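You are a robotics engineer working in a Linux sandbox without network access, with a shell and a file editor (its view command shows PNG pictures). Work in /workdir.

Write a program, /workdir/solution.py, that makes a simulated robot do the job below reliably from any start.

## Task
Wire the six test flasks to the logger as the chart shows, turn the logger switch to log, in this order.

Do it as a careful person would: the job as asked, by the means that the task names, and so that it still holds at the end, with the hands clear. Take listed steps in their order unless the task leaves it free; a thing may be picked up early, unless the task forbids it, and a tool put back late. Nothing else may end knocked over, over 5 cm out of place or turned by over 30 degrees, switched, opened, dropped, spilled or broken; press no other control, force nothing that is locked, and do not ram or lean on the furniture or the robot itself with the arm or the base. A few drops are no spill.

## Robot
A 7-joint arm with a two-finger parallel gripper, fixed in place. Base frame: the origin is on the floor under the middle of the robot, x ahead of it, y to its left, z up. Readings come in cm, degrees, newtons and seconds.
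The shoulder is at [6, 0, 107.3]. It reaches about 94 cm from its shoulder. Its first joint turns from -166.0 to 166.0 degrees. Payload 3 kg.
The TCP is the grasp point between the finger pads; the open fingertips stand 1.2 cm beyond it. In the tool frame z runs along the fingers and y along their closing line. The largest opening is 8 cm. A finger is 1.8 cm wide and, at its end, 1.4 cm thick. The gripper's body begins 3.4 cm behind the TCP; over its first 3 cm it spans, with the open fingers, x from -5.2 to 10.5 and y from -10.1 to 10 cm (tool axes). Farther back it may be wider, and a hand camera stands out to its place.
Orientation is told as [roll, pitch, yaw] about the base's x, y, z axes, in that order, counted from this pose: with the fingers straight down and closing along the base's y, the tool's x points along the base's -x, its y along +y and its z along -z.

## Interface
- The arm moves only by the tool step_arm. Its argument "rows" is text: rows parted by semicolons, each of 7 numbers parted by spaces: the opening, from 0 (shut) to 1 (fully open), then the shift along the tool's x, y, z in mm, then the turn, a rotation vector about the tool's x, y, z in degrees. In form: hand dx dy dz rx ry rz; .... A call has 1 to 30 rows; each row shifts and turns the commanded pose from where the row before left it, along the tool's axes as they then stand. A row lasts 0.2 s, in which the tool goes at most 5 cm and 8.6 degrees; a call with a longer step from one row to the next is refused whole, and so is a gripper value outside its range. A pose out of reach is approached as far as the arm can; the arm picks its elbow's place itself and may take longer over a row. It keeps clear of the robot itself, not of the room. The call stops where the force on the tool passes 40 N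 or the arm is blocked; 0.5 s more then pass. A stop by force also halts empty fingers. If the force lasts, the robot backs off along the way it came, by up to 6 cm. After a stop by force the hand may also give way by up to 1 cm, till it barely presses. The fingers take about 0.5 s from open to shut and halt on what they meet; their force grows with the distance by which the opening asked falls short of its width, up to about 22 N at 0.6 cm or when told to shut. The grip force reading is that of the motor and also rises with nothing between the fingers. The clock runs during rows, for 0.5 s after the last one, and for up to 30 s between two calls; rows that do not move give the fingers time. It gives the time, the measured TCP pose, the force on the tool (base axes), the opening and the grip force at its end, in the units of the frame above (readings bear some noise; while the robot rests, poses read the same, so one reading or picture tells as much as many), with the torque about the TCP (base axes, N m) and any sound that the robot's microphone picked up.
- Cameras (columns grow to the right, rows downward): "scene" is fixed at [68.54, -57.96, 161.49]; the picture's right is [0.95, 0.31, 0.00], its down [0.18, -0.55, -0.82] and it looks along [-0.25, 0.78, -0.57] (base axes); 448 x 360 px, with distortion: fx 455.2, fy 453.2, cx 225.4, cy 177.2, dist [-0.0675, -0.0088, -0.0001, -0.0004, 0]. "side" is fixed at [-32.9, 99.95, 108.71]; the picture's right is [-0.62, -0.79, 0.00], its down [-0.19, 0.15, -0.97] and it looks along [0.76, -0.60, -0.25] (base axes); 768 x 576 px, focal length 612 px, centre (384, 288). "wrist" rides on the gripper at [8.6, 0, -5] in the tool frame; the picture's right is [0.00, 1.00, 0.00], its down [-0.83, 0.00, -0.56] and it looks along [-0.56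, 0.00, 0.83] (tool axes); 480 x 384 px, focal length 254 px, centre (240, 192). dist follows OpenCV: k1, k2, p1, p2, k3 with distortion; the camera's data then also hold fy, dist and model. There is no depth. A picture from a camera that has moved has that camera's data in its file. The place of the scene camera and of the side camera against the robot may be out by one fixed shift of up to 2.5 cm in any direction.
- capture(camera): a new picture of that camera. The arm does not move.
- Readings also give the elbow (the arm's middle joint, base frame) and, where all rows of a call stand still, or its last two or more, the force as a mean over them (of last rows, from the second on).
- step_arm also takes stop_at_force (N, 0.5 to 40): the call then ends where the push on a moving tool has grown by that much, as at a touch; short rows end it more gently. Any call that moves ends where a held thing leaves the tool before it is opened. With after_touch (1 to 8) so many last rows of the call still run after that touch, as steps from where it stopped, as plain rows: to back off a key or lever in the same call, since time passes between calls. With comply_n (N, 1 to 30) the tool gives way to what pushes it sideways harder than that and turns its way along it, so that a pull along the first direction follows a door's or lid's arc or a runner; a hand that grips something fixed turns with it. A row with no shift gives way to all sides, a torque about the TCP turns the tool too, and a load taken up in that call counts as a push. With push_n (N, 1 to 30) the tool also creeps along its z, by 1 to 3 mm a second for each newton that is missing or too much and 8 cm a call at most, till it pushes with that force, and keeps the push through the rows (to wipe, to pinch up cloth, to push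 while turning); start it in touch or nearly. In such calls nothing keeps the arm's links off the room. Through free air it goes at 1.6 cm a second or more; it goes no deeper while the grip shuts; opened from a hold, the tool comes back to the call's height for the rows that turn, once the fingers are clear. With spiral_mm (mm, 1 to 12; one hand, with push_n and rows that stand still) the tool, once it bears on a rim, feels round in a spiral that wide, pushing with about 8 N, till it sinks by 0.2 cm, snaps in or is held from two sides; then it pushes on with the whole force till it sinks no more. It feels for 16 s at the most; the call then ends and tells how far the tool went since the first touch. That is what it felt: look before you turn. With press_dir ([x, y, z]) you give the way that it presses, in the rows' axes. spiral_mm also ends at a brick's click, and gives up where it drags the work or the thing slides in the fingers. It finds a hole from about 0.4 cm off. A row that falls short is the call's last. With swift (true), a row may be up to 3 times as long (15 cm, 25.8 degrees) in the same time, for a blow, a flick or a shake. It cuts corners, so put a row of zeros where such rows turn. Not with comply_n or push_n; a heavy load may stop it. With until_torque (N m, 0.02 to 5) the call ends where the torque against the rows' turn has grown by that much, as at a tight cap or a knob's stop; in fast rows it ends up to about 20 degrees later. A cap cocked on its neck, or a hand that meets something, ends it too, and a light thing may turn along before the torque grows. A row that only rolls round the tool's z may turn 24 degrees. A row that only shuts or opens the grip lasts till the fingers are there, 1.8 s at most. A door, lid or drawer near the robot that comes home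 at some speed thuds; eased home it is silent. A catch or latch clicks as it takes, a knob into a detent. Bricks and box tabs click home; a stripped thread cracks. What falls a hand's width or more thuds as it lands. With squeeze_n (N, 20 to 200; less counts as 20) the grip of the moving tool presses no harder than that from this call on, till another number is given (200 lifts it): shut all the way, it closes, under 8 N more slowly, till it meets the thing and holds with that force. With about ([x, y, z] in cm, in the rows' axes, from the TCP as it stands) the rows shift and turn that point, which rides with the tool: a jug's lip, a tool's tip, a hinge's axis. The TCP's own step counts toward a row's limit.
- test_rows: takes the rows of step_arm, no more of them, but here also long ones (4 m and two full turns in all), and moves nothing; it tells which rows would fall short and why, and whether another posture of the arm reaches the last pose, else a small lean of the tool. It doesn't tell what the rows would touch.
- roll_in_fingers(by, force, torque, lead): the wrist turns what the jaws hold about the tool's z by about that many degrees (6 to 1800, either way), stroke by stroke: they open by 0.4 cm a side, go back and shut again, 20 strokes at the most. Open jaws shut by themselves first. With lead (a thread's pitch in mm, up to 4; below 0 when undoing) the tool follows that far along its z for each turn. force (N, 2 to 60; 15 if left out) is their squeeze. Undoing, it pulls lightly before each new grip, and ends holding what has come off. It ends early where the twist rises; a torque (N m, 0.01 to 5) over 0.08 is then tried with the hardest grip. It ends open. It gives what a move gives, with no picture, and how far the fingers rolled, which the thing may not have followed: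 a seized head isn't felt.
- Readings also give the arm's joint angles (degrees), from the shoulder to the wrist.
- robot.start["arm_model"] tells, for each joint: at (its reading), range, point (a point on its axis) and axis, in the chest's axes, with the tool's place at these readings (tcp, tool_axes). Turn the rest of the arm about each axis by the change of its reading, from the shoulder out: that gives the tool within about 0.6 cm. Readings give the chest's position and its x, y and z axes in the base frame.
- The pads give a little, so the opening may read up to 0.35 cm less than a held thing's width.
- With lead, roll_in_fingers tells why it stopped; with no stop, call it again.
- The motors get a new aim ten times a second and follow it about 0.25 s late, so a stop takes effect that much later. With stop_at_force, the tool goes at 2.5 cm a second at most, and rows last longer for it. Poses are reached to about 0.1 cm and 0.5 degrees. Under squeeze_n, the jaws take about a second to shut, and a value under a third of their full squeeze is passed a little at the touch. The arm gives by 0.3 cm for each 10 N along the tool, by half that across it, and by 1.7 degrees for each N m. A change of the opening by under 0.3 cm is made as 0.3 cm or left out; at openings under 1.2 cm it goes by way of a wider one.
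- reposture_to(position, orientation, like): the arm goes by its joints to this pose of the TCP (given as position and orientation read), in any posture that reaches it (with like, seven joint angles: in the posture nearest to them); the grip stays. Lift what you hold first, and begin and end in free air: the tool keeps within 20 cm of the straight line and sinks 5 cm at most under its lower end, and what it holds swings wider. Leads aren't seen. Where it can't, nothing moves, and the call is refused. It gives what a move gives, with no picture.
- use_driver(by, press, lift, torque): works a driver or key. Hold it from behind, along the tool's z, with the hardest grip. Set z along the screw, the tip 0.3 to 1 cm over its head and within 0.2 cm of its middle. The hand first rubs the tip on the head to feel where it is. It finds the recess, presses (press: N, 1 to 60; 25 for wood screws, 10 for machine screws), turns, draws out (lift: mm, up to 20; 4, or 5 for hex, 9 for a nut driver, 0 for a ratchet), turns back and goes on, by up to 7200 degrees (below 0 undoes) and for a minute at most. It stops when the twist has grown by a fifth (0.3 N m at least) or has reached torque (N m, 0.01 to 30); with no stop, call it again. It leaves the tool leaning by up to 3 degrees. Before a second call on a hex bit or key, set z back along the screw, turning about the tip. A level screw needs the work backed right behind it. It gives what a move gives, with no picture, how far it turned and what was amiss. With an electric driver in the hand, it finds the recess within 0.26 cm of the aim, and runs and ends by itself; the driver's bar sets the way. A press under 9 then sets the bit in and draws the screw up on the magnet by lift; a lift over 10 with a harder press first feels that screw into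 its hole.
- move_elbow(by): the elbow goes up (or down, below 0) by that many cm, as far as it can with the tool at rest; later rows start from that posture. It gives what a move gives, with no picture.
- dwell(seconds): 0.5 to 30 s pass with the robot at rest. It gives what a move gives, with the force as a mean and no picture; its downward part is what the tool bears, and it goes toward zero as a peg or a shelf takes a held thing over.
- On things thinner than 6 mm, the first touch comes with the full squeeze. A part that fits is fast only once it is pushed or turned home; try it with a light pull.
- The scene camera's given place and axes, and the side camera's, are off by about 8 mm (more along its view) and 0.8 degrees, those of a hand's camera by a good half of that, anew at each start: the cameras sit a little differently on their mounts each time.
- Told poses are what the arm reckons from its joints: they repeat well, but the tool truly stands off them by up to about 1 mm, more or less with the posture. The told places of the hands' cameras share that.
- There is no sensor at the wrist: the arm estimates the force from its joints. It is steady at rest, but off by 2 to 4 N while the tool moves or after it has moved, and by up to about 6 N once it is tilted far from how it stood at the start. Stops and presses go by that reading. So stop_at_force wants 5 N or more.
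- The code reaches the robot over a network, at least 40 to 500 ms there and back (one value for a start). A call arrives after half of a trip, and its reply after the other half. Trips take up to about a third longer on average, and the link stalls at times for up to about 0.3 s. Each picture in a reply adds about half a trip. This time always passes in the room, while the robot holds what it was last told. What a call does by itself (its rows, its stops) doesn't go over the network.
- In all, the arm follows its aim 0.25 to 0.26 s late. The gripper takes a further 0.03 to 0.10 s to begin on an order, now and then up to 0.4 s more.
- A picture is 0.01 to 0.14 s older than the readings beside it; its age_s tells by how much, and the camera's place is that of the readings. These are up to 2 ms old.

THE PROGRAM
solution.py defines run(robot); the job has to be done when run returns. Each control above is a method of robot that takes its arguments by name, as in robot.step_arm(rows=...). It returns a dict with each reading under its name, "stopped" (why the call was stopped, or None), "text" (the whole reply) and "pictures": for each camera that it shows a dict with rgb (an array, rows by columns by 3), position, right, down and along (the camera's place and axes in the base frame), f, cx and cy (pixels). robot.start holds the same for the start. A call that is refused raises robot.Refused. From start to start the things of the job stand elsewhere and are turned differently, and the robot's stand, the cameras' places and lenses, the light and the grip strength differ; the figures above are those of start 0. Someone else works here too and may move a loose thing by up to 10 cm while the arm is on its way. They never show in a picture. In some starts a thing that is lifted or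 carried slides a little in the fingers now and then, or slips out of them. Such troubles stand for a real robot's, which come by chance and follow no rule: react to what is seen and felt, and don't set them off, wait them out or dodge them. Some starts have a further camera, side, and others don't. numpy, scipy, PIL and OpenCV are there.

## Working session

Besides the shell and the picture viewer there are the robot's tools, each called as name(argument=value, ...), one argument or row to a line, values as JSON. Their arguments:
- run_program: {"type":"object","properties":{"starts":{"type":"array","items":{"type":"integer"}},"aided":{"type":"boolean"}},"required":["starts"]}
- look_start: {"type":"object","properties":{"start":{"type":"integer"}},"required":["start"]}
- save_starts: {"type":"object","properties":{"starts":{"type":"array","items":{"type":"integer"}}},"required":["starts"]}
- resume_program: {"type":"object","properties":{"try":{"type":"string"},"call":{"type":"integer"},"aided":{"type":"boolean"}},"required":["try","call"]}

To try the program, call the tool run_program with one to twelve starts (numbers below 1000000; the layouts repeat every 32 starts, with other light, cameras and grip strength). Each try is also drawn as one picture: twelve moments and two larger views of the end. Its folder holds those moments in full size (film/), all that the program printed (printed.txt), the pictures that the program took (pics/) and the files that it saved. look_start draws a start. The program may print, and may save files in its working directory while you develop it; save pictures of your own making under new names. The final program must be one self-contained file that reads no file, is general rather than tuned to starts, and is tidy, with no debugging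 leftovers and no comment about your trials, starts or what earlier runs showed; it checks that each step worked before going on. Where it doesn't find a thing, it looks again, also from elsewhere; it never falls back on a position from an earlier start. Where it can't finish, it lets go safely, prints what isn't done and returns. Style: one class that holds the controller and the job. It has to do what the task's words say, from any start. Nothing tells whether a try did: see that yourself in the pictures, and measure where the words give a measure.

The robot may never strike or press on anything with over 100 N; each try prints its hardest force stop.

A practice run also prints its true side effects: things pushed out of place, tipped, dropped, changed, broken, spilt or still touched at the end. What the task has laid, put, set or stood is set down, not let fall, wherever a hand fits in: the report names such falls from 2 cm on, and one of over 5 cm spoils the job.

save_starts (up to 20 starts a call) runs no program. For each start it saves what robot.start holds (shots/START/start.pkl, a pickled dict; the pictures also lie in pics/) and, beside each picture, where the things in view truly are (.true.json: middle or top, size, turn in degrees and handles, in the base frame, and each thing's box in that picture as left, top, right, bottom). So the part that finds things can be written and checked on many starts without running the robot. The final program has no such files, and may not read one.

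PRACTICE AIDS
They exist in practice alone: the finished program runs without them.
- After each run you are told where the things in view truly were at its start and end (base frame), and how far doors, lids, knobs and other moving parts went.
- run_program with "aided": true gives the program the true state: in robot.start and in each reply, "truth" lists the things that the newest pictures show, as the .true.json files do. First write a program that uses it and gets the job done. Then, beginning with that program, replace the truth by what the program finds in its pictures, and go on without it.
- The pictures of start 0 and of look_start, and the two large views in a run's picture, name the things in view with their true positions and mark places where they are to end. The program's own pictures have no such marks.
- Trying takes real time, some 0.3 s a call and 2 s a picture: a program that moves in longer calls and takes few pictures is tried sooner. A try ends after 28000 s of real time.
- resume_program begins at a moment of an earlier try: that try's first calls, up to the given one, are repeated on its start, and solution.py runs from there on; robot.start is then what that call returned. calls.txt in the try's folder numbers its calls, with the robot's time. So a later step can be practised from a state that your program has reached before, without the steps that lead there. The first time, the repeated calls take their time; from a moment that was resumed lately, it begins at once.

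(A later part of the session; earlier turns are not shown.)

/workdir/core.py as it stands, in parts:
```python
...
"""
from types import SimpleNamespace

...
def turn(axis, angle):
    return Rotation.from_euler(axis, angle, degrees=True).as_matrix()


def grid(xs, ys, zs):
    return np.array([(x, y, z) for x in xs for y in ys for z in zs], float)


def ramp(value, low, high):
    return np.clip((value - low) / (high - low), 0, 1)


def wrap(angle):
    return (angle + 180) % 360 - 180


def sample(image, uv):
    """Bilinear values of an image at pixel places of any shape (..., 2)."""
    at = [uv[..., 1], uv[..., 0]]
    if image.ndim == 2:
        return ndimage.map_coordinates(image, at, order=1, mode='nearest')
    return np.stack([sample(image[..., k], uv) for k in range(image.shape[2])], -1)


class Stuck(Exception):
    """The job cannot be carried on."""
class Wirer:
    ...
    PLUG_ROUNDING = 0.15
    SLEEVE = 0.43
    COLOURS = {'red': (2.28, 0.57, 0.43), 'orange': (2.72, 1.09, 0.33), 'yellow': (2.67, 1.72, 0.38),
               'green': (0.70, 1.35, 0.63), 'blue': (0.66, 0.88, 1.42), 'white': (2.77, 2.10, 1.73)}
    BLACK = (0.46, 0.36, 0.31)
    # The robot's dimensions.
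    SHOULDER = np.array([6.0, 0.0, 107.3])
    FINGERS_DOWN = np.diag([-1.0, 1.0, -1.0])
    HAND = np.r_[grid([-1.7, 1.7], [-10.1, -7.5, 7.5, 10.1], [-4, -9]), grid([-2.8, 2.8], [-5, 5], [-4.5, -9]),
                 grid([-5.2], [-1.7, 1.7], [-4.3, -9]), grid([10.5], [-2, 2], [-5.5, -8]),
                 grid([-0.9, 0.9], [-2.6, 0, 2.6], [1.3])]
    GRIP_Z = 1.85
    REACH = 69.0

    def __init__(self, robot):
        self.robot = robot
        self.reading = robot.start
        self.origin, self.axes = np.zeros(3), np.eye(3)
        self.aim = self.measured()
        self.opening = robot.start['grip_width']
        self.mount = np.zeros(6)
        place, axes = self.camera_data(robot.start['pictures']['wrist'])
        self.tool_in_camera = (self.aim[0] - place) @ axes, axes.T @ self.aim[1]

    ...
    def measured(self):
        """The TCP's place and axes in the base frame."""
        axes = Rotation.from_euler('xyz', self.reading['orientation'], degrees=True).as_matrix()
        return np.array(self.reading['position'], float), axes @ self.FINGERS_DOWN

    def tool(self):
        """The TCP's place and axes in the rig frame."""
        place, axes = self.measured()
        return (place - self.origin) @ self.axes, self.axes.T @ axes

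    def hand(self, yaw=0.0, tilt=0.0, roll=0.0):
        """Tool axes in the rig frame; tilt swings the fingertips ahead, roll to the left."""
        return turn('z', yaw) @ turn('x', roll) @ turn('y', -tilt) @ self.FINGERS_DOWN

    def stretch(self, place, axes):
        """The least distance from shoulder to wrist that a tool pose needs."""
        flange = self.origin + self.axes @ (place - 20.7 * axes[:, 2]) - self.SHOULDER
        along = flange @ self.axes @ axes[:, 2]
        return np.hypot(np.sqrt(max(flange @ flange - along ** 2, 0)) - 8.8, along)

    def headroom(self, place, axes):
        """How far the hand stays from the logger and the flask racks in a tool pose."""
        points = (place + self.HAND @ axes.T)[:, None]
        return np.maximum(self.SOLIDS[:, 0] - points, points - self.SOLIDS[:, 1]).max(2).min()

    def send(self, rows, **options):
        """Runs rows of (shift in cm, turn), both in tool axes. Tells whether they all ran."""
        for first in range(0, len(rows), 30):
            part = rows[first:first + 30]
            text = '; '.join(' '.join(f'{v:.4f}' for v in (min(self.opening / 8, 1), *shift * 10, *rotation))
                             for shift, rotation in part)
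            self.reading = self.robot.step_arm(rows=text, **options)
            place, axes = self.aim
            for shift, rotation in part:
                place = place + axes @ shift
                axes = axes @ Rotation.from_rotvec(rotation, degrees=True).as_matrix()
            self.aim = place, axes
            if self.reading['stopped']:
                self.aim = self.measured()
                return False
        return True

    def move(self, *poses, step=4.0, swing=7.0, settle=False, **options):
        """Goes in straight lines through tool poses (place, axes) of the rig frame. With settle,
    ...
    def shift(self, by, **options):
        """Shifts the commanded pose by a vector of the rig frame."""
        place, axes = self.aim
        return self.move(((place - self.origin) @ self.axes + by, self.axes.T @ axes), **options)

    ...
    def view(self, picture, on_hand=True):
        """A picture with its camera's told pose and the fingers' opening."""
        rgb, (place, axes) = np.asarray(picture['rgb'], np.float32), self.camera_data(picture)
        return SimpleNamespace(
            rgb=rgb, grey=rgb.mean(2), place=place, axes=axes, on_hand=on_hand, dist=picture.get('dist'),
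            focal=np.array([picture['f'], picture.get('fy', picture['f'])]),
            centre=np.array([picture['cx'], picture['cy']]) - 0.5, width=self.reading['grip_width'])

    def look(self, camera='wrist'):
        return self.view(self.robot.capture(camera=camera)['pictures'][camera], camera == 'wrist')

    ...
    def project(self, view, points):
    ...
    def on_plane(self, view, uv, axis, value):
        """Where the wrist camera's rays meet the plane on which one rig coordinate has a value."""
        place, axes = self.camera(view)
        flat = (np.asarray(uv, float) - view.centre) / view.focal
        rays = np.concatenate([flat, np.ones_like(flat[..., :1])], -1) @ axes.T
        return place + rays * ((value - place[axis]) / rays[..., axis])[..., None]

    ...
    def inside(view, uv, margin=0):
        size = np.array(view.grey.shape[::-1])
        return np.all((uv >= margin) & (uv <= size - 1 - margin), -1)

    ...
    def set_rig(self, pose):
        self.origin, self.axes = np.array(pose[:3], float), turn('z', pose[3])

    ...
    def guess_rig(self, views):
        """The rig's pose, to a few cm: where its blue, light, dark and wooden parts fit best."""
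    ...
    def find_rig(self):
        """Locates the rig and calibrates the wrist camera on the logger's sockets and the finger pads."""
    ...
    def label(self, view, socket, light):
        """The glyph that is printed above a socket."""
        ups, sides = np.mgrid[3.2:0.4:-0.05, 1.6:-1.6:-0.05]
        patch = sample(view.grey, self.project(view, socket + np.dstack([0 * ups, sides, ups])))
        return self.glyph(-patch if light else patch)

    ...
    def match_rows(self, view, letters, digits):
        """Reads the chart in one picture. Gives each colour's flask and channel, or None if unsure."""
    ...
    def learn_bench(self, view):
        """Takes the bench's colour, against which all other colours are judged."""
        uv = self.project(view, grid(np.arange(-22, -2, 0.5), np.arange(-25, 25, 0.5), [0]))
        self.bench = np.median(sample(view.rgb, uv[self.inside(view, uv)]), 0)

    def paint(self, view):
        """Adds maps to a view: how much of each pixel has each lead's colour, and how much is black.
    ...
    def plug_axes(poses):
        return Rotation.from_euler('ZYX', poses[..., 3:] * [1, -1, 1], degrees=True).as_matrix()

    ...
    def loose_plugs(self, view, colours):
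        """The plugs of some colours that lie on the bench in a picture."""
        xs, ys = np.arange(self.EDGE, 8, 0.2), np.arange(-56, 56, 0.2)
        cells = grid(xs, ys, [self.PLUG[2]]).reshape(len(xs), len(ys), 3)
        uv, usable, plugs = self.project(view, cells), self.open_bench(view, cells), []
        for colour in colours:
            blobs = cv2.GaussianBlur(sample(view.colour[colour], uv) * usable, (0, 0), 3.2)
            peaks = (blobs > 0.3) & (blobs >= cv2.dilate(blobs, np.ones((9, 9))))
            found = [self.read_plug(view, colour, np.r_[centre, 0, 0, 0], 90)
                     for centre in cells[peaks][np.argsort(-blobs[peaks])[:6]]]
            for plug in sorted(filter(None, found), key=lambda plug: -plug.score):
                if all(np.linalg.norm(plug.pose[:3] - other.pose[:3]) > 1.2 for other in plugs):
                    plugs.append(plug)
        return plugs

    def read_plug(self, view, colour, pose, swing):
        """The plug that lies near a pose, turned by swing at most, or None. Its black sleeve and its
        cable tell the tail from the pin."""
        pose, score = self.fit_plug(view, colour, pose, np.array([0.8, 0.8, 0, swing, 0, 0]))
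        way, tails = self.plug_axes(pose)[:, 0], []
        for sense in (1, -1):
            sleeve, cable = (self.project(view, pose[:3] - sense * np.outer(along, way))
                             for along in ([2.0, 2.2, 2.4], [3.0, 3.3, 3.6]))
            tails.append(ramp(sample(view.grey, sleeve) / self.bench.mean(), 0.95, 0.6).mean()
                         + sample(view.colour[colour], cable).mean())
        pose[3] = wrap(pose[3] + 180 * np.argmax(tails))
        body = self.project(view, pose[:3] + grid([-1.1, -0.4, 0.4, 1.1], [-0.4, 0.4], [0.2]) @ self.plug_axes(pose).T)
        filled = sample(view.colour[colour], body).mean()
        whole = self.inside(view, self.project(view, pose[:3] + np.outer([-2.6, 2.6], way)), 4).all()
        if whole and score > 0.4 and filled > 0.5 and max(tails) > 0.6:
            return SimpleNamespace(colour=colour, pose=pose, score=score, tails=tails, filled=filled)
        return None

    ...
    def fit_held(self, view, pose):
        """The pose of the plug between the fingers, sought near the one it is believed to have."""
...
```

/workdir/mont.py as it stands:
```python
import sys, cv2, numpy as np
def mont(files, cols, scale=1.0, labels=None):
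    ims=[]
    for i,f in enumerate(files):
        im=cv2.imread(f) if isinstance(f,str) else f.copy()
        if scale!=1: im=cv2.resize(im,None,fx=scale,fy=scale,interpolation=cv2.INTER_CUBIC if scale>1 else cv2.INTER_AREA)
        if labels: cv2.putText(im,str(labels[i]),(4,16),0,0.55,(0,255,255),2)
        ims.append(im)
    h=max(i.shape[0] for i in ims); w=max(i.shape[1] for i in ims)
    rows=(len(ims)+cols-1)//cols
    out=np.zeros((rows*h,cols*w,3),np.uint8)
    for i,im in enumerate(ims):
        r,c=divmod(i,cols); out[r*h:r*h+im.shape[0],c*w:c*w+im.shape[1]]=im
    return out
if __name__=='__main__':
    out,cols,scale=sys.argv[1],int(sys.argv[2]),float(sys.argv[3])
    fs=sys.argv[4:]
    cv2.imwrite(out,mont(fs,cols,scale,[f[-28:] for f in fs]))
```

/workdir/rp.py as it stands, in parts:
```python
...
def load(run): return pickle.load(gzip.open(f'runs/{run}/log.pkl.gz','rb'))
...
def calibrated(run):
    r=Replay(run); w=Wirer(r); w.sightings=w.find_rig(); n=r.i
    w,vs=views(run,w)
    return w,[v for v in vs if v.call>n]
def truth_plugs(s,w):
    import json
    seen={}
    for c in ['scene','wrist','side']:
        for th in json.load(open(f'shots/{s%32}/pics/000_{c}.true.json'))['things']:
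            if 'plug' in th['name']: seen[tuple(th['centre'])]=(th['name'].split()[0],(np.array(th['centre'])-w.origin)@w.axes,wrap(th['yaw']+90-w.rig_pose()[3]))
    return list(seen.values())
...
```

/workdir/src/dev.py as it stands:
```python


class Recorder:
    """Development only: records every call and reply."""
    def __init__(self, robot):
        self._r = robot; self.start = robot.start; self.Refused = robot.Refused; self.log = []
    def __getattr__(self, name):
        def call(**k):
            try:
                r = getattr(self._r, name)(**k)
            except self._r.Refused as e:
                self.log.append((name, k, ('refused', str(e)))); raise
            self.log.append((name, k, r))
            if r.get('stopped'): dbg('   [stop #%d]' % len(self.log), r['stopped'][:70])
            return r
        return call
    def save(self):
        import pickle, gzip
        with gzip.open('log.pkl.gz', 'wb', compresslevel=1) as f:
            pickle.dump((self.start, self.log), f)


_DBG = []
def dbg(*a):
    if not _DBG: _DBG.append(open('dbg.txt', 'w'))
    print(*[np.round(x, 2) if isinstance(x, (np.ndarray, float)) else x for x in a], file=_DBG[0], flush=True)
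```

View /workdir/v/a.png

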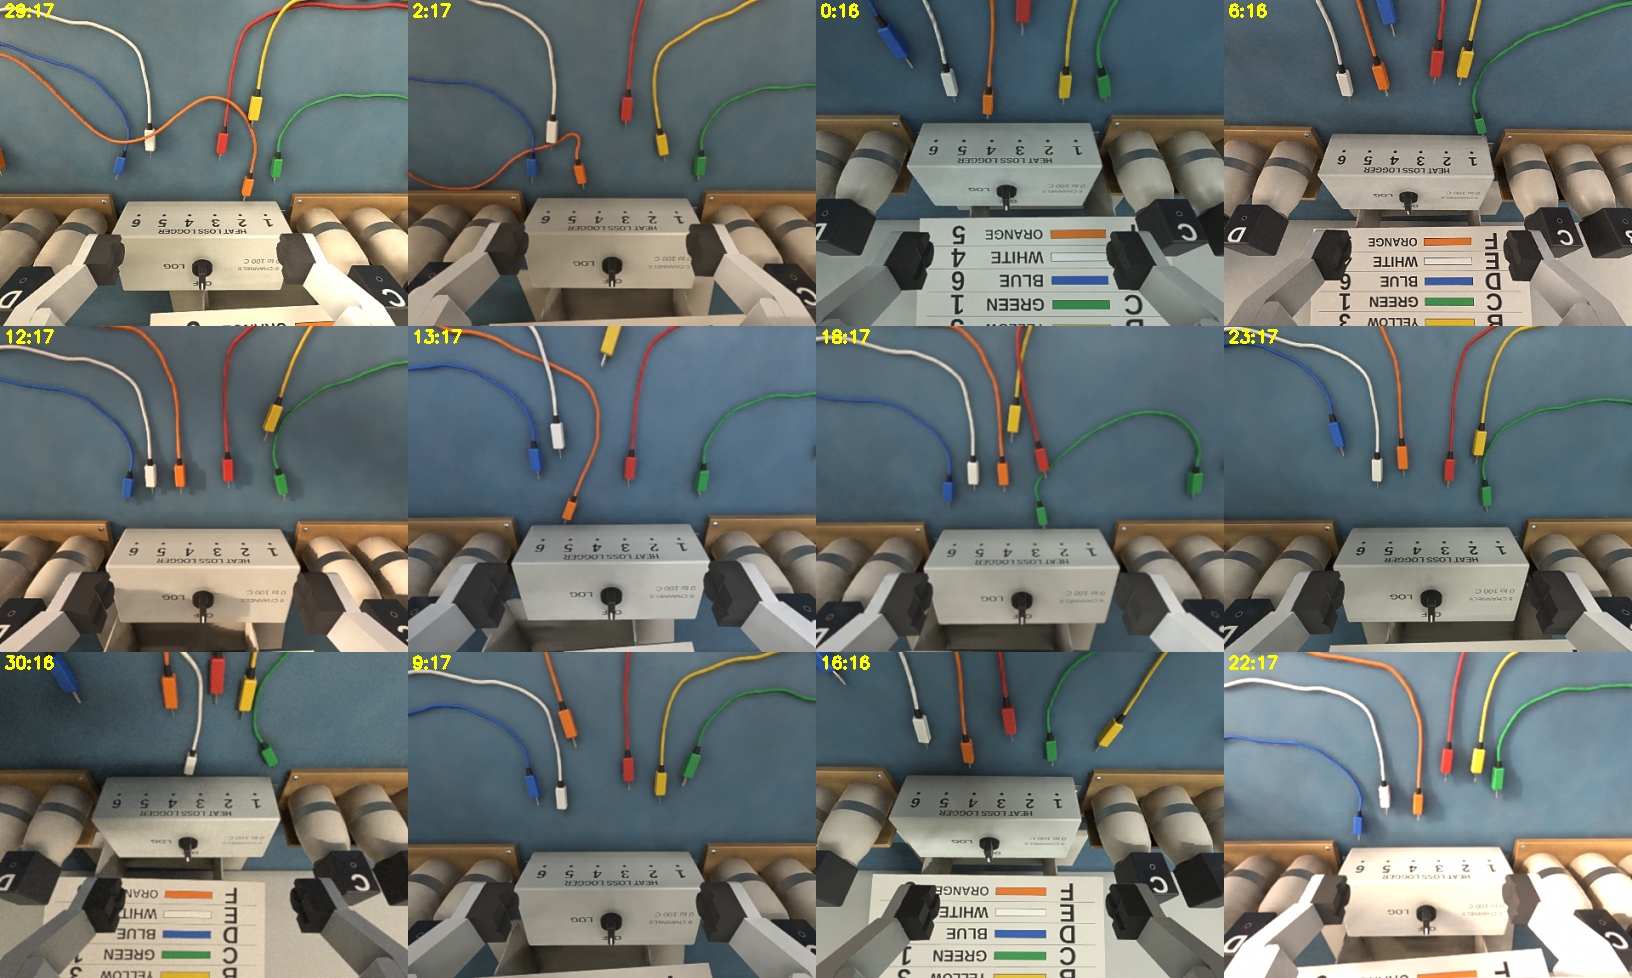

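```bash
cd /workdir && python3 -c "
import json,pickle,numpy as np
from rp import *
j=json.load(open('shots/0/pics/000_scene.true.json'))
print([ (t['name']) for t in j['things']])
D=pickle.load(open('D.pkl','rb')); print(type(D), (list(D.items())[0] if isinstance(D,dict) else D[0]).__repr__()[:400])
for s in range(32):
    st=pickle.load(open(f'shots/{s}/start.pkl','rb'))
    w=Wirer(SimpleNamespace(start=st))
    p=w.guess_rig([w.view(st['pictures'][n],n=='wrist') for n in ('scene','wrist')]); w.set_rig(p)
    sh=(w.SHOULDER-w.origin)@w.axes
    r=[[max(w.stretch(f+[-1.2,0,1.2],w.hand(0,t,ro*np.sign(f[1]))) for f in w.FLASKS[[0,5]]) for t,ro in ((12,0),(20,0),(20,15))]]
    print(s,p.round(0),sh.round(0),np.round(r[0],0), round(max(w.stretch(np.array([-6,y,1.85]),w.hand(0,20)) for y in (-44,44))), round(w.stretch(w.KNOB,w.hand(0,12))))
"; cat runs/008_start7/printed.txt | head -30
```

```text
['red lead', 'red plug', 'red plug', 'yellow lead', 'yellow plug', 'yellow plug', 'green lead', 'green plug', 'green plug', 'blue lead', 'blue plug', 'blue plug', 'white lead', 'white plug', 'white plug', 'orange lead']
<class 'dict'> (0, (<core.Wirer object at 0x7fb451c7ee40>, [namespace(rgb=array([[[182., 166., 136.],
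        [161., 150., 121.],
        [154., 145., 118.],
        ...,
        [147., 140., 120.],
        [ 87.,  79.,  56.],
        [ 82.,  70.,  46.]],

       [[180., 165., 135.],
        [151., 139., 111.],
        [166., 155., 128.],
        ...,
        [147., 140., 120.],
        [111., 102.,  81.],
     
0 [50. 56. 73. 45.] [-71.  -9.  34.] [71. 69. 67.] 71 65
1 [62.  1. 73. -0.] [-56.  -1.  34.] [54. 52. 50.] 55 49
2 [64. 10. 73.  0.] [-58. -10.  34.] [62. 60. 58.] 64 53
3 [64. 10. 73.  0.] [-58. -10.  34.] [62. 60. 57.] 63 52
4 [50. 57. 73. 46.] [-72.  -7.  34.] [71. 69. 67.] 71 65
5 [49. 56. 73. 45.] [-71.  -9.  34.] [71. 69. 66.] 71 64
6 [33. 55. 73. 45.] [-59. -19.  34.] [69. 67. 64.] 71 55
7 [66. 10. 73. -1.] [-59. -11.  34.] [63. 61. 59.] 65 54
8 [44. 45. 73. 44.] [-59.  -6.  34.] [60. 58. 55.] 61 52
9 [79.  9. 73.  0.] [-73.  -9.  34.] [73. 71. 69.] 73 67
10 [36. 50. 73. 45.] [-56. -15.  34.] [64. 62. 59.] 66 51
11 [46. 53. 73. 45.] [-66.  -9.  34.] [67. 65. 63.] 68 60
12 [58.  4. 73.  1.] [-52.  -3.  34.] [52. 51. 48.] 54 45
13 [31. 54. 73. 43.] [-55. -23.  34.] [69. 67. 64.] 72 53
14 [35. 49. 73. 47.] [-55. -13.  34.] [61. 60. 57.] 64 50
15 [46. 55. 73. 45.] [-67. -10.  34.] [69. 67. 64.] 70 61
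16 [63. 22. 73. 46.] [-56.  25.  34.] [71. 69. 66.] 74 54
17 [40. 56. 73. 45.] [-64. -16.  34.] [70. 68. 65.] 71 59
18 [53. 54. 73. 45.] [-71.  -5.  34.] [69. 67. 65.] 69 65
19 [48. 55. 73. 45.] [-69. -10.  34.] [70. 68. 65.] 70 62
20 [41. 57. 73. 45.] [-65. -15.  34.] [71. 69. 66.] 72 60
21 [50. 50. 73. 45.] [-66.  -5.  34.] [65. 63. 61.] 66 60
22 [46. 55. 73. 44.] [-67. -11.  34.] [70. 68. 65.] 71 62
23 [54. 56. 73. 42.] [-73.  -9.  34.] [73. 71. 69.] 73 67
24 [37. 47. 73. 45.] [-55. -11.  34.] [60. 59. 56.] 63 50
25 [48. 55. 73. 47.] [-69.  -7.  34.] [69. 67. 64.] 69 63
26 [60.  5. 73. -1.] [-54.  -5.  34.] [56. 54. 51.] 57 48
27 [45. 47. 73. 46.] [-61.  -4.  34.] [60. 58. 56.] 61 54
28 [43. 57. 73. 45.] [-66. -13.  34.] [70. 68. 66.] 71 61
29 [43. 56. 73. 46.] [-66. -12.  34.] [69. 67. 64.] 70 60
30 [60. 14. 73. -1.] [-53. -15.  34.] [62. 60. 57.] 65 49
31 [42. 48. 73. 45.] [-60.  -8.  34.] [62. 60. 57.] 63 54
```

View /workdir/v/knob.png

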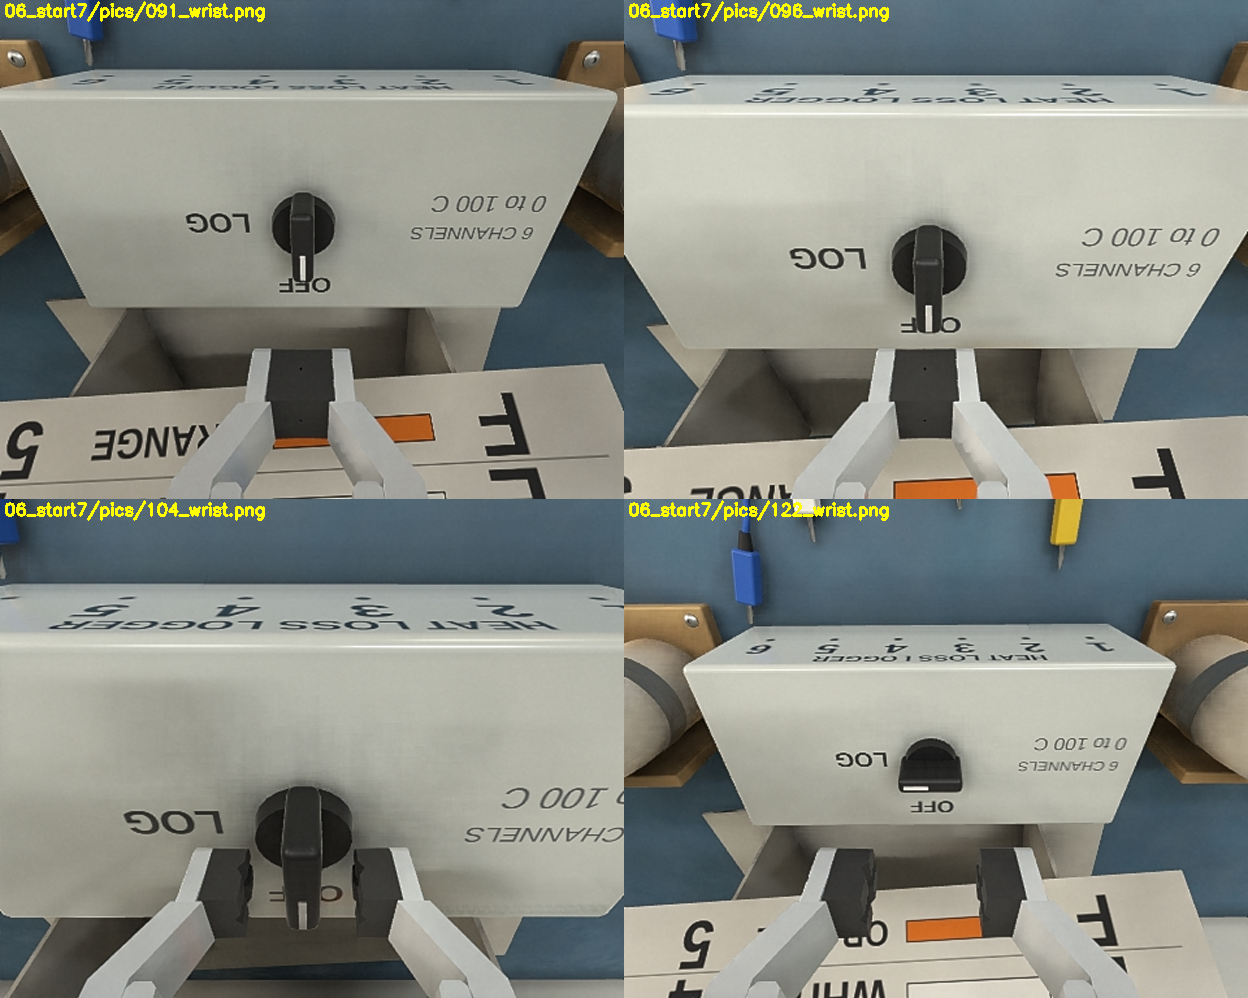

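```bash
cd /workdir && python3 -c "
from rp import *
import pickle
D=pickle.load(open('D.pkl','rb'))
for s,(w0,vs) in D.items():
    w=w0
    sh=(w.SHOULDER-w.origin)@w.axes
    r=[max(w.stretch(f+[-1.2,0,1.2],w.hand(0,t,ro*np.sign(f[1]))) for f in w.FLASKS[[0,5]]) for t,ro in ((12,0),(20,0),(24,0),(20,15),(24,15),(24,30))]
    tp=truth_plugs(s,w)
    print(s,sh.round(1),np.round(r,1), round(max(w.stretch(np.r_[p[1][:2]-[.5,0],1.85],w.hand(p[2],20)) for p in tp),1))
w,vs=calibrated('008_start0')
_,log=load('008_start0')
for i,(n,k,r) in enumerate(log):
    if n=='step_arm' and r.get('heard'):
        w.reading=r; print(i+1,w.tool()[0].round(1),round(w.stretch(*w.tool()),1),r['joint angles'],r['force'])
"
```

```text
0 [-70.7  -9.2  34.2] [71.2 69.2 68.3 66.8 66.  64.5] 66.2
2 [-58.9 -10.2  34.4] [62.5 60.6 59.8 57.9 57.2 55.4] 57.8
6 [-60.9 -19.   34.3] [70.  68.2 67.4 65.2 64.6 62.6] 69.2
9 [-74.   -9.8  34.4] [74.2 72.2 71.3 69.9 69.1 67.6] 65.8
12 [-54.   -4.7  34.3] [55.3 53.4 52.5 50.7 50.  48.3] 51.7
13 [-55.7 -19.2  34.4] [66.6 64.9 64.1 61.8 61.2 59.1] 67.1
16 [-55.7  25.8  34.3] [71.7 70.1 69.4 66.8 66.2 63.9] 67.8
18 [-70.5  -4.5  34.4] [68.4 66.3 65.4 64.2 63.4 61.9] 57.9
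22 [-70.8  -9.1  34.3] [71.2 69.2 68.3 66.8 66.1 64.5] 66.4
23 [-70.7  -4.1  34.3] [68.4 66.3 65.3 64.1 63.3 61.9] 64.7
29 [-65.7 -14.2  34.3] [70.3 68.4 67.5 65.7 65.  63.2] 69.6
30 [-54.  -15.   34.4] [62.3 60.6 59.8 57.6 56.9 54.9] 59.6
23 [-2.  -6.1  5.2] 57.0 [40.4, 44.6, 7.2, 102.0, -14.0, 22.5, 12.2] [1.0, -2.2, 0.0]
39 [-1.9  9.9  5.2] 59.7 [54.8, 48.2, 6.3, 94.5, -16.5, 26.9, 27.9] [0.6, -3.1, 1.0]
55 [-2.   1.9  5.3] 57.9 [47.5, 45.6, 6.9, 99.5, -15.4, 24.7, 20.3] [0.3, -3.5, -0.3]
71 [-2.  -2.1  5.2] 57.2 [43.4, 45.0, 7.6, 101.3, -16.2, 22.9, 17.5] [-1.5, -5.6, 2.5]
87 [ -2.  -10.1   5.3] 56.8 [39.9, 44.2, 4.4, 102.6, -7.2, 21.6, 4.2] [-1.4, -3.7, 0.7]
103 [-1.9  5.9  5.2] 58.8 [49.8, 47.2, 8.1, 96.8, -18.6, 26.3, 25.8] [-8.0, -14.7, 3.3]
119 [-1.9 20.  16.2] 62.3 [58.9, 42.5, 12.2, 86.4, -18.9, 42.5, 35.4] [-5.3, -12.1, 2.1]
167 [ -2.  -20.1  16.3] 56.9 [31.9, 32.9, 4.3, 102.6, -1.2, 33.2, -8.7] [-0.8, -1.6, -0.1]
183 [ -2.1 -28.6  16.3] 58.8 [24.6, 35.8, 4.8, 97.5, 1.0, 35.7, -17.4] [-1.0, -1.9, 0.8]
199 [ -2.2 -37.1  16.1] 61.6 [14.0, 41.0, 10.0, 89.2, -3.1, 39.7, -21.8] [-0.1, -1.7, 0.1]
```

```bash
cd /workdir && python3 - <<'EOF'
import re
p='src/35_chart.py'; s=open(p).read()
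s=re.sub(r"\n *print\(likeness.*\n", "\n", s)
s=s.rstrip('\n')+'''

    def read_chart(self, logger_view):
        """Lists the twelve sockets, each with the colour of its lead. The chart's letters and digits
        are matched with those on the flasks and on the logger."""
        digits = [self.label(logger_view, socket, False) for socket in self.CHANNELS]
        for attempt in range(3):
            letters = []
            for rack in (self.FLASKS[:3], self.FLASKS[3:]):
                self.move(((-8 - attempt, rack[1, 1], 23 + attempt), self.hand(0, 25)), settle=True)
                view = self.look()
                letters += [self.label(view, socket, True) for socket in rack]
            for place, tilt in (((-2, 0, 42), 26), ((-6, -5, 38), 34), ((0, 5, 46), 22)):
                self.move((np.add(place, [-attempt, 0, attempt]), self.hand(0, tilt)), settle=True)
                rows = self.match_rows(self.look(), letters, digits)
                dbg('chart', len(self.robot.log), rows and ' '.join('%s%d%d' % (c[0], f, k) for c, (f, k) in rows.items()))
                if rows:
                    return [SimpleNamespace(colour=colour, name=name, place=place, filled=False, tries=0)
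                            for colour, (flask, channel) in rows.items()
                            for name, place in ((f'channel {channel + 1}', self.CHANNELS[channel]),
                                                (f'flask {"ABCDEF"[flask]}', self.FLASKS[flask]))]
            self.move(((-9 - attempt, 0, 24), self.hand(0, 10)), ((-9 - attempt, 0, 15), self.hand(0, 22)), settle=True)
            logger_view = self.look()
            digits = [self.label(logger_view, socket, False) for socket in self.CHANNELS]
            self.shift([0, 0, 9])
        raise Stuck('the chart could not be read')
'''
open(p,'w').write(s)

p='src/10_motion.py'; s=open(p).read()
old=s[s.index("    def headroom"):s.index("    def send")]
new='''    def headroom(self, place, axes, retreat=0):
        """How far the hand stays from the logger, the flask racks and the plugs that stick in them, in
        a tool pose and while it draws back from there along its fingers."""
        solids = np.array([*self.SOLIDS, *(socket.place + [[-4.1, -1.3, -0.65], [0, 1.3, 0.65]]
                                           for socket in self.sockets if socket.filled)])
        points = (place + (self.HAND[:, None] - grid([0], [0], np.arange(retreat + 1))).reshape(-1, 3) @ axes.T)[:, None]
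        return np.maximum(solids[:, 0] - points, points - solids[:, 1]).max(2).min()

'''
s=s.replace(old,new)
open(p,'w').write(s)

p='src/00_head.py'; s=open(p).read()
old=s[s.index("    HAND = "):s.index("    GRIP_Z")]
new='''    HAND = np.r_[grid([-1.7, 1.7], [-10.1, -7.5, 7.5, 10.1], [-4, -9]),
                 grid([-2.8, 2.8], [-5, -2.5, 2.5, 5], [-4.5, -9]),
                 grid([-5.2], [-1.7, 0, 1.7], [-4.3, -9]), grid([10.5], [-2, 0, 2], [-5.5, -8]),
                 grid([-0.9, 0.9], [-2.4, 0, 2.4], [1.3])]
'''
s=s.replace(old,new)
s=s.replace("        self.mount = np.zeros(6)\n","        self.mount = np.zeros(6)\n        self.sockets = []\n")
s=s.replace("from types import SimpleNamespace","from itertools import product\nfrom types import SimpleNamespace")
open(p,'w').write(s)

p='src/40_plugs.py'; s=open(p).read()
s=s.replace('''        if whole and score > 0.4 and filled > 0.5 and max(tails) > 0.6:
            return SimpleNamespace(colour=colour, pose=pose, score=score, tails=tails, filled=filled)''',
'''        if whole and score > 0.4 and filled > 0.5 and max(tails) > 0.6:
            return SimpleNamespace(colour=colour, pose=pose, score=score)''')
s=s.replace('''            blobs = cv2.GaussianBlur(sample(view.colour[colour], uv) * usable, (0, 0), 3.2)
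''','''            found = sample(view.colour[colour], uv) * usable
            for socket in self.sockets:
                if socket.filled and socket.colour == colour:
                    for behind in self.on_plane(view, self.project(view, socket.place - grid([1, 2.5, 4, 5.5], [0], [0])), 2, self.PLUG[2]):
                        found[np.linalg.norm(cells - behind, axis=2) < 1.5] = 0
            blobs = cv2.GaussianBlur(found, (0, 0), 3.2)
''')
open(p,'w').write(s)
EOF
cat > src/50_plan.py <<'EOF'

    # ---------------------------------------------------------------- choosing what to do next

    def survey(self, place, tilt):
        """Looks down on the bench from a place; gives the picture and the loose plugs in it."""
        self.opening = 8
        self.travel(place, self.hand(0, tilt))
        view = self.look()
        if self.bench is None:
            self.learn_bench(view)
        wanted = {socket.colour for socket in self.sockets if not socket.filled}
        plugs = self.loose_plugs(self.paint(view), [colour for colour in self.COLOURS if colour in wanted])
        dbg('survey', len(self.robot.log), ' '.join('%s(%.1f,%.1f,%.0f)%.2f' % (p.colour[:2], *p.pose[[0, 1, 3]], p.score) for p in plugs))
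        return view, plugs

    def grip_pose(self, pose, grip):
        """The tool pose that takes a lying plug in a given way."""
        place = pose[:3] + turn('z', pose[3]) @ [grip.along, grip.aside, 0]
        return np.r_[place[:2], self.GRIP_Z], self.hand(pose[3], grip.tilt)

    def roll_for(self, socket, tilt):
        """The least roll of the hand that brings a socket well within reach, and the stretch left."""
        for roll in np.array([0, 8, 15]) * np.sign(socket.place[1]):
            stretch = self.stretch(socket.place + [-1.2, 0, 1.2], self.hand(0, tilt, roll))
            if stretch < self.REACH - 1:
                break
        return roll, stretch

    def clutter(self, view, plug, plugs, grip):
        """How much of other leads lies over a plug, between it and the fingers, or under the fingers."""
        foreign = sum(found for colour, found in view.colour.items() if colour != plug.colour)
        axes, cost = turn('z', plug.pose[3]), 0
        along, inner = grip.along + 0.25 + np.linspace(-1.1, 1.1, 9), grip.opening / 2
        for weight, asides, heights in ((6, np.linspace(-0.5, 0.5, 5), [1.5]),
                                        (2, np.outer([-1, 1], np.linspace(0.75, inner + 0.2, 4)).ravel(), [0.6, 1.6, 3]),
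                                        (1, np.outer([-1, 1], np.linspace(inner, inner + 1.4, 7)).ravel(), [0.6, 1.6])):
            points = plug.pose[:3] * [1, 1, 0] + grid(along, asides + grip.aside, heights) @ axes.T
            cost += weight * sample(foreign, self.project(view, points)).mean()
        for other in plugs:
            if other is not plug:
                body = other.pose[:3] + grid(np.linspace(-2.2, 1.5, 10), [-0.65, 0, 0.65], [0]) @ turn('z', other.pose[3]).T
                x, y, _ = ((body - plug.pose[:3]) @ axes - [grip.along + 0.25, grip.aside, 0]).T
                cost += 1.5 * ramp(np.maximum(np.abs(x) - 0.9, np.abs(y) - inner - 1.4).min(), 0.3, -0.4)
        return cost

    def best_grip(self, view, plug, plugs, socket):
        """The way to take a plug that best keeps clear of everything else and reaches its socket."""
        grips = []
        for tilt, along in product((12, 20, 24), (-0.5, -0.1, -0.9, -1.2)):
            grip = SimpleNamespace(tilt=tilt, along=along, aside=0)
            place, axes = self.grip_pose(plug.pose, grip)
            cost = (0.008 * (tilt - 12) + 0.15 * abs(along + 0.5) + 3 * ramp(self.headroom(place, axes, 16), 0.7, -0.3)
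                    + 3 * ramp(self.stretch(place, axes), self.REACH, self.REACH + 3)
                    + ramp(self.roll_for(socket, tilt)[1], self.REACH - 2, self.REACH + 4)
                    + 3 * ramp(abs(plug.pose[3] - 15), 75, 85))
            for opening, aside in ((2.4, 0), (2.0, 0), (2.2, -0.2), (2.2, 0.2)):
                grip = SimpleNamespace(tilt=tilt, along=along, aside=aside, opening=opening)
                grip.cost = cost + 0.2 * (2.4 - opening + abs(aside)) + self.clutter(view, plug, plugs, grip)
                grips.append(grip)
        return min(grips, key=lambda grip: grip.cost)

    def burial(self, view, plug, plugs, socket):
        """How many other plugs this plug's cable is likely to come to lie on once it is plugged in."""
        angles = np.radians(np.arange(0, 360, 2))
        ring = plug.pose[:3] + 15 * np.c_[np.cos(angles), np.sin(angles), 0 * angles]
        uv = self.project(view, ring)
        found = sample(view.colour[plug.colour], uv) * self.inside(view, uv) * (ring[:, 0] < plug.pose[0] + 3)
        anchor = ring[found.argmax()] if found.max() > 0.3 else plug.pose[:3] - 15 * turn('z', plug.pose[3])[:, 0]
        bend = socket.place - [9, 0, 0]
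        trail = np.r_[np.linspace(socket.place, bend, 20), np.linspace(bend, anchor, 30)][:, :2]
        return sum(ramp(np.linalg.norm(trail - other.pose[:2], axis=1).min(), 3.2, 1.4)
                   for other in plugs if other.colour != plug.colour)

    def choose(self, sockets):
        """Looks from one place after another till a plug for one of some sockets shows. Gives the
        socket, plug and grip that are best done next, or None."""
        side = np.mean([socket.place[1] for socket in sockets])
        for place, tilt in sorted(self.LOOKOUTS, key=lambda lookout: (lookout[1], abs(lookout[0][1] - side))):
            view, plugs = self.survey(place, tilt)
            options = []
            for socket in sockets:
                own = [plug for plug in plugs if plug.colour == socket.colour]
                if own:
                    plug = min(own, key=lambda plug: np.linalg.norm(plug.pose[:2] - socket.place[:2]))
                    grip = self.best_grip(view, plug, plugs, socket)
                    burial = self.burial(view, plug, plugs, socket)
                    cost = (grip.cost + 0.5 * burial + 0.3 * socket.tries - 0.015 * plug.pose[0]
                            + 0.01 * abs(socket.place[1]) + 0.1 * max(abs(plug.pose[1] - side) - 20, 0))
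                    dbg('    %s grip %.2f burial %.2f cost %.2f' % (plug.colour, grip.cost, burial, cost), '#v')
                    options.append((cost, socket, plug, grip))
            if options:
                return min(options, key=lambda option: option[0])[1:]
        return None
EOF
cat > src/60_job.py <<'EOF'

    # ---------------------------------------------------------------- handling plugs

    def travel(self, place, axes):
        """Goes to a pose above the rig by way of free air, and untwists the arm if need be."""
        here, held = self.tool()
        way = [(here - held[:, 2] * (20 - here[2]) / -held[2, 2], held)] if here[2] < 19 else []
        self.move(*way, (place, axes), settle=True)

    def pick(self, plug, grip):
        """Takes a plug from the bench. Gives its middle in tool axes, or None if it was not got."""
        place, axes = self.grip_pose(plug.pose, grip)
        self.opening = grip.opening
        self.move((place - 15 * axes[:, 2], axes), (place - 5 * axes[:, 2], axes), settle=True)
        view = self.paint(self.look())
        close = self.read_plug(view, plug.colour, plug.pose, 12)
        dbg('  hover', len(self.robot.log), close and (close.pose - plug.pose)[[0, 1, 3]], close and close.score)
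        pose = plug.pose
        if close and abs(wrap(close.pose[3] - pose[3])) < 30:
            pose = np.r_[close.pose[:3], pose[3] + wrap(close.pose[3] - pose[3]) / 2, 0, 0]
        elif self.coverage(view, plug.colour, pose) < 0.4:
            return None
        place, axes = self.grip_pose(pose, grip)
        self.move((place - 2.2 * axes[:, 2], axes))
        self.move((place, axes), step=0.5, stop_at_force=8, settle=True)
        low = self.tool()[0][2] < self.GRIP_Z + 0.3
        dbg('  down', self.tool()[0] - place, self.reading['force'])
        if low and abs(self.grip(0) - self.GRIPPED) < 0.15:
            place, axes = self.tool()
            return (pose[:3] - place) @ axes * [1, 0, 1]
        dbg('  BAD GRIP', self.reading['grip_width'])
        self.grip(grip.opening)
        return None

    def holding(self):
        return abs(self.reading['grip_width'] - self.GRIPPED) < 0.25

    def plug_in(self, socket, held, tilt):
        """Carries the held plug to a socket and pushes it home. Tells whether that worked."""
        def pose(out):
            axes = self.hand(0, tilt, roll)
            return socket.place - [self.PLUG[0] + out, 0, 0] - axes @ held, axes

        roll = self.roll_for(socket, tilt)[0]
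        here, axes = self.tool()
        lifted = here - 5 * axes[:, 2]
        over, level = pose(6)
        self.move((lifted, axes), (np.r_[min(lifted[0], -10), (lifted[1] + over[1]) / 2, over[2] + 2], level),
                  (over + [0, 0, 2], level), step=3)
        for attempt in range(3):
            self.move(pose(4), step=2, settle=True)
            if not self.holding():
                dbg('  LOST', self.reading['grip_width'])
                return False
            view = self.look()
            place, axes = self.tool()
            believed = np.r_[place + axes @ held, 0, 0, roll]
            seen, score = self.fit_held(view, believed)
            tip = self.plug_axes(seen)[:, 0] * 3 + seen[:3] - believed[:3] - [3, 0, 0]
            dbg('  held', len(self.robot.log), (seen - believed)[[0, 1, 2, 4]], 'tip', tip, score, self.reading['grip_width'], np.rint(self.reading['joint angles']))
            if attempt or np.linalg.norm(tip) > 0.35:
                held, tilt = (seen[:3] - place) @ axes * [1, 0, 1], tilt - seen[4]
            self.move(pose(2.0), step=1, settle=True)
            dbg('  pre', self.tool()[0] - pose(2.0)[0])
            self.move(pose(-0.9), step=0.3, stop_at_force=20)
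            dbg('  push', self.tool()[0] - pose(0)[0], self.reading['force'], self.reading.get('heard'))
            if self.reading.get('heard') == 'snap':
                return True
            self.send([(np.zeros(3), np.zeros(3))] * 5, push_n=20, spiral_mm=4, press_dir=[float(v) for v in pose(0)[1][0]])
            dbg('  SPIRAL', self.tool()[0] - pose(0)[0], self.reading['force'], self.reading.get('heard'), self.reading['text'][:300])
            self.aim = self.measured()
            if self.reading.get('heard') == 'snap':
                return True
        return False

    def release(self):
        """Opens the fingers and draws them clear."""
        self.aim = self.measured()
        self.grip(2.2)
        place, axes = self.tool()
        self.move((place - 3 * axes[:, 2], axes), step=1.5)

    def put_down(self):
        """Lays whatever is between the fingers on the bench, away from the rig."""
        place, axes = self.tool()
        self.move((np.r_[min(place[0], -12), place[1:]], axes), step=2)
        if self.reading['grip_width'] > 0.15:
            self.move((np.r_[min(place[0], -12), place[1], 4], self.hand(0, 12)), step=2)
            self.shift([0, 0, self.GRIP_Z + 0.2 - 4], step=0.5, stop_at_force=8)
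        self.release()

    # ---------------------------------------------------------------- the job

    def wire_group(self, group):
        """Fills a group of sockets, choosing anew after each plug, since the cables move one another."""
        while True:
            sockets = [socket for socket in group if not socket.filled and socket.tries < 5]
            choice = self.choose(sockets) if sockets else None
            if not choice:
                return
            socket, plug, grip = choice
            socket.tries += 1
            dbg('--', plug.colour, socket.name, 'try', socket.tries, {k: round(float(v), 2) for k, v in vars(grip).items()})
            held = self.pick(plug, grip)
            if held is not None:
                socket.filled = self.plug_in(socket, held, grip.tilt)
                if socket.filled:
                    self.release()
                else:
                    self.put_down()

    def inspect(self, group):
        side = np.mean([socket.place[1] for socket in group])
        self.opening = 8
        self.travel((-9, side, 24), self.hand(0, 5))
        self.move(((-5, side, group[0].place[2] + 10), self.hand(0, 0)), settle=True)
        view = self.paint(self.look())
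        dbg('inspect', len(self.robot.log), [round(float(self.coverage(view, s.colour, np.r_[s.place - [1.5, 0, 0], 0, 0, 0])), 2) for s in group])

    def switch_to_log(self):
        """Turns the knob a quarter turn clockwise. The hand leans away from the chart behind it."""
        def axes(angle):
            return turn('y', -10) @ self.hand(angle)

        self.opening = 3
        self.travel(self.KNOB + [-4, 0, 12], axes(0))
        self.move((self.KNOB + [-0.6, 0, 3], axes(0)))
        self.move((self.KNOB + [-0.2, 0, 0], axes(0)), step=0.6, stop_at_force=8, settle=True)
        width = self.grip(0)
        self.move(*((self.KNOB + [-0.2, 0, 0], axes(-angle)) for angle in range(6, 97, 6)), until_torque=0.6)
        dbg('knob', width, self.reading.get('heard'), self.reading['grip_width'], self.reading['force'], self.reading['moment'], self.reading['orientation'], self.reading['joint angles'])
        self.aim = self.measured()
        self.grip(3)
        place, held = self.tool()
        self.move((place + [-1, 0, 5], held), (place + [-8, 0, 12], held))
        self.move(((0, 0, 20), self.hand(0, 0)), settle=True)
        self.look()

    def work(self):
        self.sockets = self.read_chart(self.find_rig()[1][0])
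        groups = [[socket for socket in self.sockets if np.sign(round(socket.place[1] / 30)) == side] for side in (0, 1, -1)]
        for group in groups:
            self.wire_group(group)
        for group in groups:
            self.inspect(group)
        dbg('RESULT', [socket.name for socket in self.sockets if not socket.filled], 'tries', sum(socket.tries for socket in self.sockets))
        self.switch_to_log()
EOF
python3 - <<'EOF'
p='/workdir/src/40_plugs.py'; s=open(p).read()
s=s.replace('''        body = self.project(view, pose[:3] + grid([-1.1, -0.4, 0.4, 1.1], [-0.4, 0.4], [0.2]) @ self.plug_axes(pose).T)
        filled = sample(view.colour[colour], body).mean()
''','')
s=s.replace("and filled > 0.5 and","and self.coverage(view, colour, pose) > 0.5 and")
s=s.replace('''    def read_plug(''','''    def coverage(self, view, colour, pose):
        """How much of a plug's body in some pose shows a colour."""
        body = pose[:3] + grid([-1.1, -0.4, 0.4, 1.1], [-0.4, 0.4], [0.2]) @ self.plug_axes(pose).T
        return sample(view.colour[colour], self.project(view, body)).mean()

    def read_plug(''')
open(p,'w').write(s)
p='/workdir/src/00_head.py'; s=open(p).read()
s=s.replace("    REACH = 69.0\n","""    GRIPPED = 1.23
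    REACH = 69.0
    # Where the TCP stands, and the hand's tilt, to look over the bench.
    LOOKOUTS = [((-15, y, 24), -14) for y in (0, 31, -31)] + [((-8, y, 26), -5) for y in (0, 20, -20, 42, -42)]
""")
s=s.replace("        self.sockets = []\n","        self.bench = None\n        self.sockets = []\n")
open(p,'w').write(s)
EOF
cat > src/main_job.py <<'EOF'

def run(robot):
    rec = Recorder(robot)
    try:
        Wirer(rec).work()
    finally:
        rec.save()
EOF
cat > build.sh <<'EOF'
#!/bin/bash
# build.sh main  -> solution.py
cd /workdir
if [ "$1" = final ]; then cat src/[0-9]*.py src/main_final.py | grep -v -E '^\s*dbg\(|# dev$' > solution.py
else cat src/[0-9]*.py src/dev.py src/main_$1.py > solution.py; fi
(cat src/[0-9]*.py; echo; echo 'def dbg(*a): pass') > core.py
python3 -m py_compile solution.py
EOF
./build.sh job && python3 -m pyflakes solution.py 2>/dev/null; echo ok
```

```text
ok
```

run_program(
  starts=[7,9],
)

```text
start 7: the program ran to its end; ended at 312 s after 208 calls; force stops 0; side effects: none; picture: runs/010_start7/film.png
truly, at the start (base frame, cm): red lead middle [39.3, 31.5, 73.2]; red plug middle [49.7, 50.5, 73.6], turned -82.0 degrees; red plug middle [55.3, 11.4, 73.6], turned -82.0 degrees; yellow lead middle [46.7, 33.4, 73.2]; yellow plug middle [57.4, 49.4, 73.6], turned -86.0 degrees; yellow plug middle [58.5, 18.3, 73.6], turned -88.0 degrees; green lead middle [43.7, 32.7, 73.4]; green plug middle [53.9, 42.0, 73.6], turned -105.0 degrees; green plug middle [49.8, 19.4, 73.7], turned -105.0 degrees; blue lead middle [50.9, -11.0, 73.3]; blue plug middle [56.3, -24.0, 73.6], turned -104.0 degrees; blue plug middle [61.9, -2.0, 73.6], turned -104.0 degrees; white lead middle [45.5, -12.7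, 73.2]; white plug middle [56.9, -28.3, 73.6], turned -90.0 degrees; white plug middle [56.9, 2.8, 73.6], turned -90.0 degrees; orange lead middle [34.0, -10.3, 70.2]
truly, at the end (base frame, cm): red lead middle [50.1, 33.0, 76.9]; red plug middle [63.4, 47.0, 88.0], turned -90.0 degrees; red plug middle [63.3, 16.0, 76.9], turned -90.0 degrees; yellow lead middle [52.7, 26.2, 78.3]; yellow plug middle [63.4, 38.5, 88.0], turned -90.0 degrees; yellow plug middle [63.4, 12.0, 77.0], turned -90.0 degrees; green lead middle [53.9, 25.9, 80.4]; green plug middle [63.4, 30.0, 88.0], turned -90.0 degrees; green plug middle [63.4, 20.0, 77.0], turned -90.0 degrees; blue lead middle [53.9, -5.9, 80.5]; blue plug middle [63.4, -10.0, 88.0], turned -90.0 degrees; blue plug middle [63.4, 0.0, 77.0], turned -90.0 degrees; white lead middle [52.7, -6.0, 78.3]; white plug middle [63.4, -18.5, 88.0], turned -90.0 degrees; white plug middle [63.4, 8.0, 77.0], turned -90.0 degrees; orange lead middle [49.0, -11.5, 77.3]

start 9: the program ran to its end; ended at 409 s after 205 calls; force stops 2, the hardest at 40 N; side effects: none; picture: runs/010_start9/film.png
truly, at the start (base frame, cm): red lead middle [50.9, 30.9, 71.5]; red plug middle [63.1, 51.8, 73.6], turned -86.0 degrees; red plug middle [66.1, 12.4, 73.6], turned -86.0 degrees; yellow lead middle [56.3, 32.2, 73.2]; yellow plug middle [67.3, 48.1, 73.6], turned -88.0 degrees; yellow plug middle [68.1, 17.0, 73.6], turned -88.0 degrees; green lead middle [60.0, 33.8, 73.3]; green plug middle [70.9, 42.9, 73.6], turned -103.0 degrees; green plug middle [65.6, 20.8, 73.6], turned -103.0 degrees; blue lead middle [61.2, -13.1, 73.3]; blue plug middle [70.8, -23.5, 73.6], turned -84.0 degrees; blue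 plug middle [68.4, -0.9, 73.6], turned -84.0 degrees; white lead middle [58.4, -12.3, 73.2]; white plug middle [69.3, -28.2, 73.6], turned -92.0 degrees; white plug middle [70.2, 2.9, 73.6], turned -92.0 degrees; orange lead middle [52.1, -18.0, 72.6]
truly, at the end (base frame, cm): red lead middle [64.0, 31.8, 77.3]; red plug middle [78.4, 47.0, 88.0], turned -89.0 degrees; red plug middle [78.4, 16.0, 77.0], turned -90.0 degrees; yellow lead middle [67.7, 26.0, 78.3]; yellow plug middle [78.4, 38.5, 88.0], turned -90.0 degrees; yellow plug middle [78.4, 12.0, 77.0], turned -90.0 degrees; green lead middle [68.9, 25.8, 80.5]; green plug middle [78.4, 30.0, 88.0], turned -90.0 degrees; green plug middle [78.4, 20.0, 77.0], turned -90.0 degrees; blue lead middle [68.9, -5.9, 80.5]; blue plug middle [78.4, -10.0, 88.0], turned -90.0 degrees; blue plug middle [78.3, 0.0, 77.0], turned -90.0 degrees; white lead middle [67.6, -6.1, 78.3]; white plug middle [78.4, -18.5, 88.0], turned -90.0 degrees; white plug middle [78.3, 8.0, 77.0], turned -90.0 degrees; orange lead middle [64.1, -13.6, 77.2]
```

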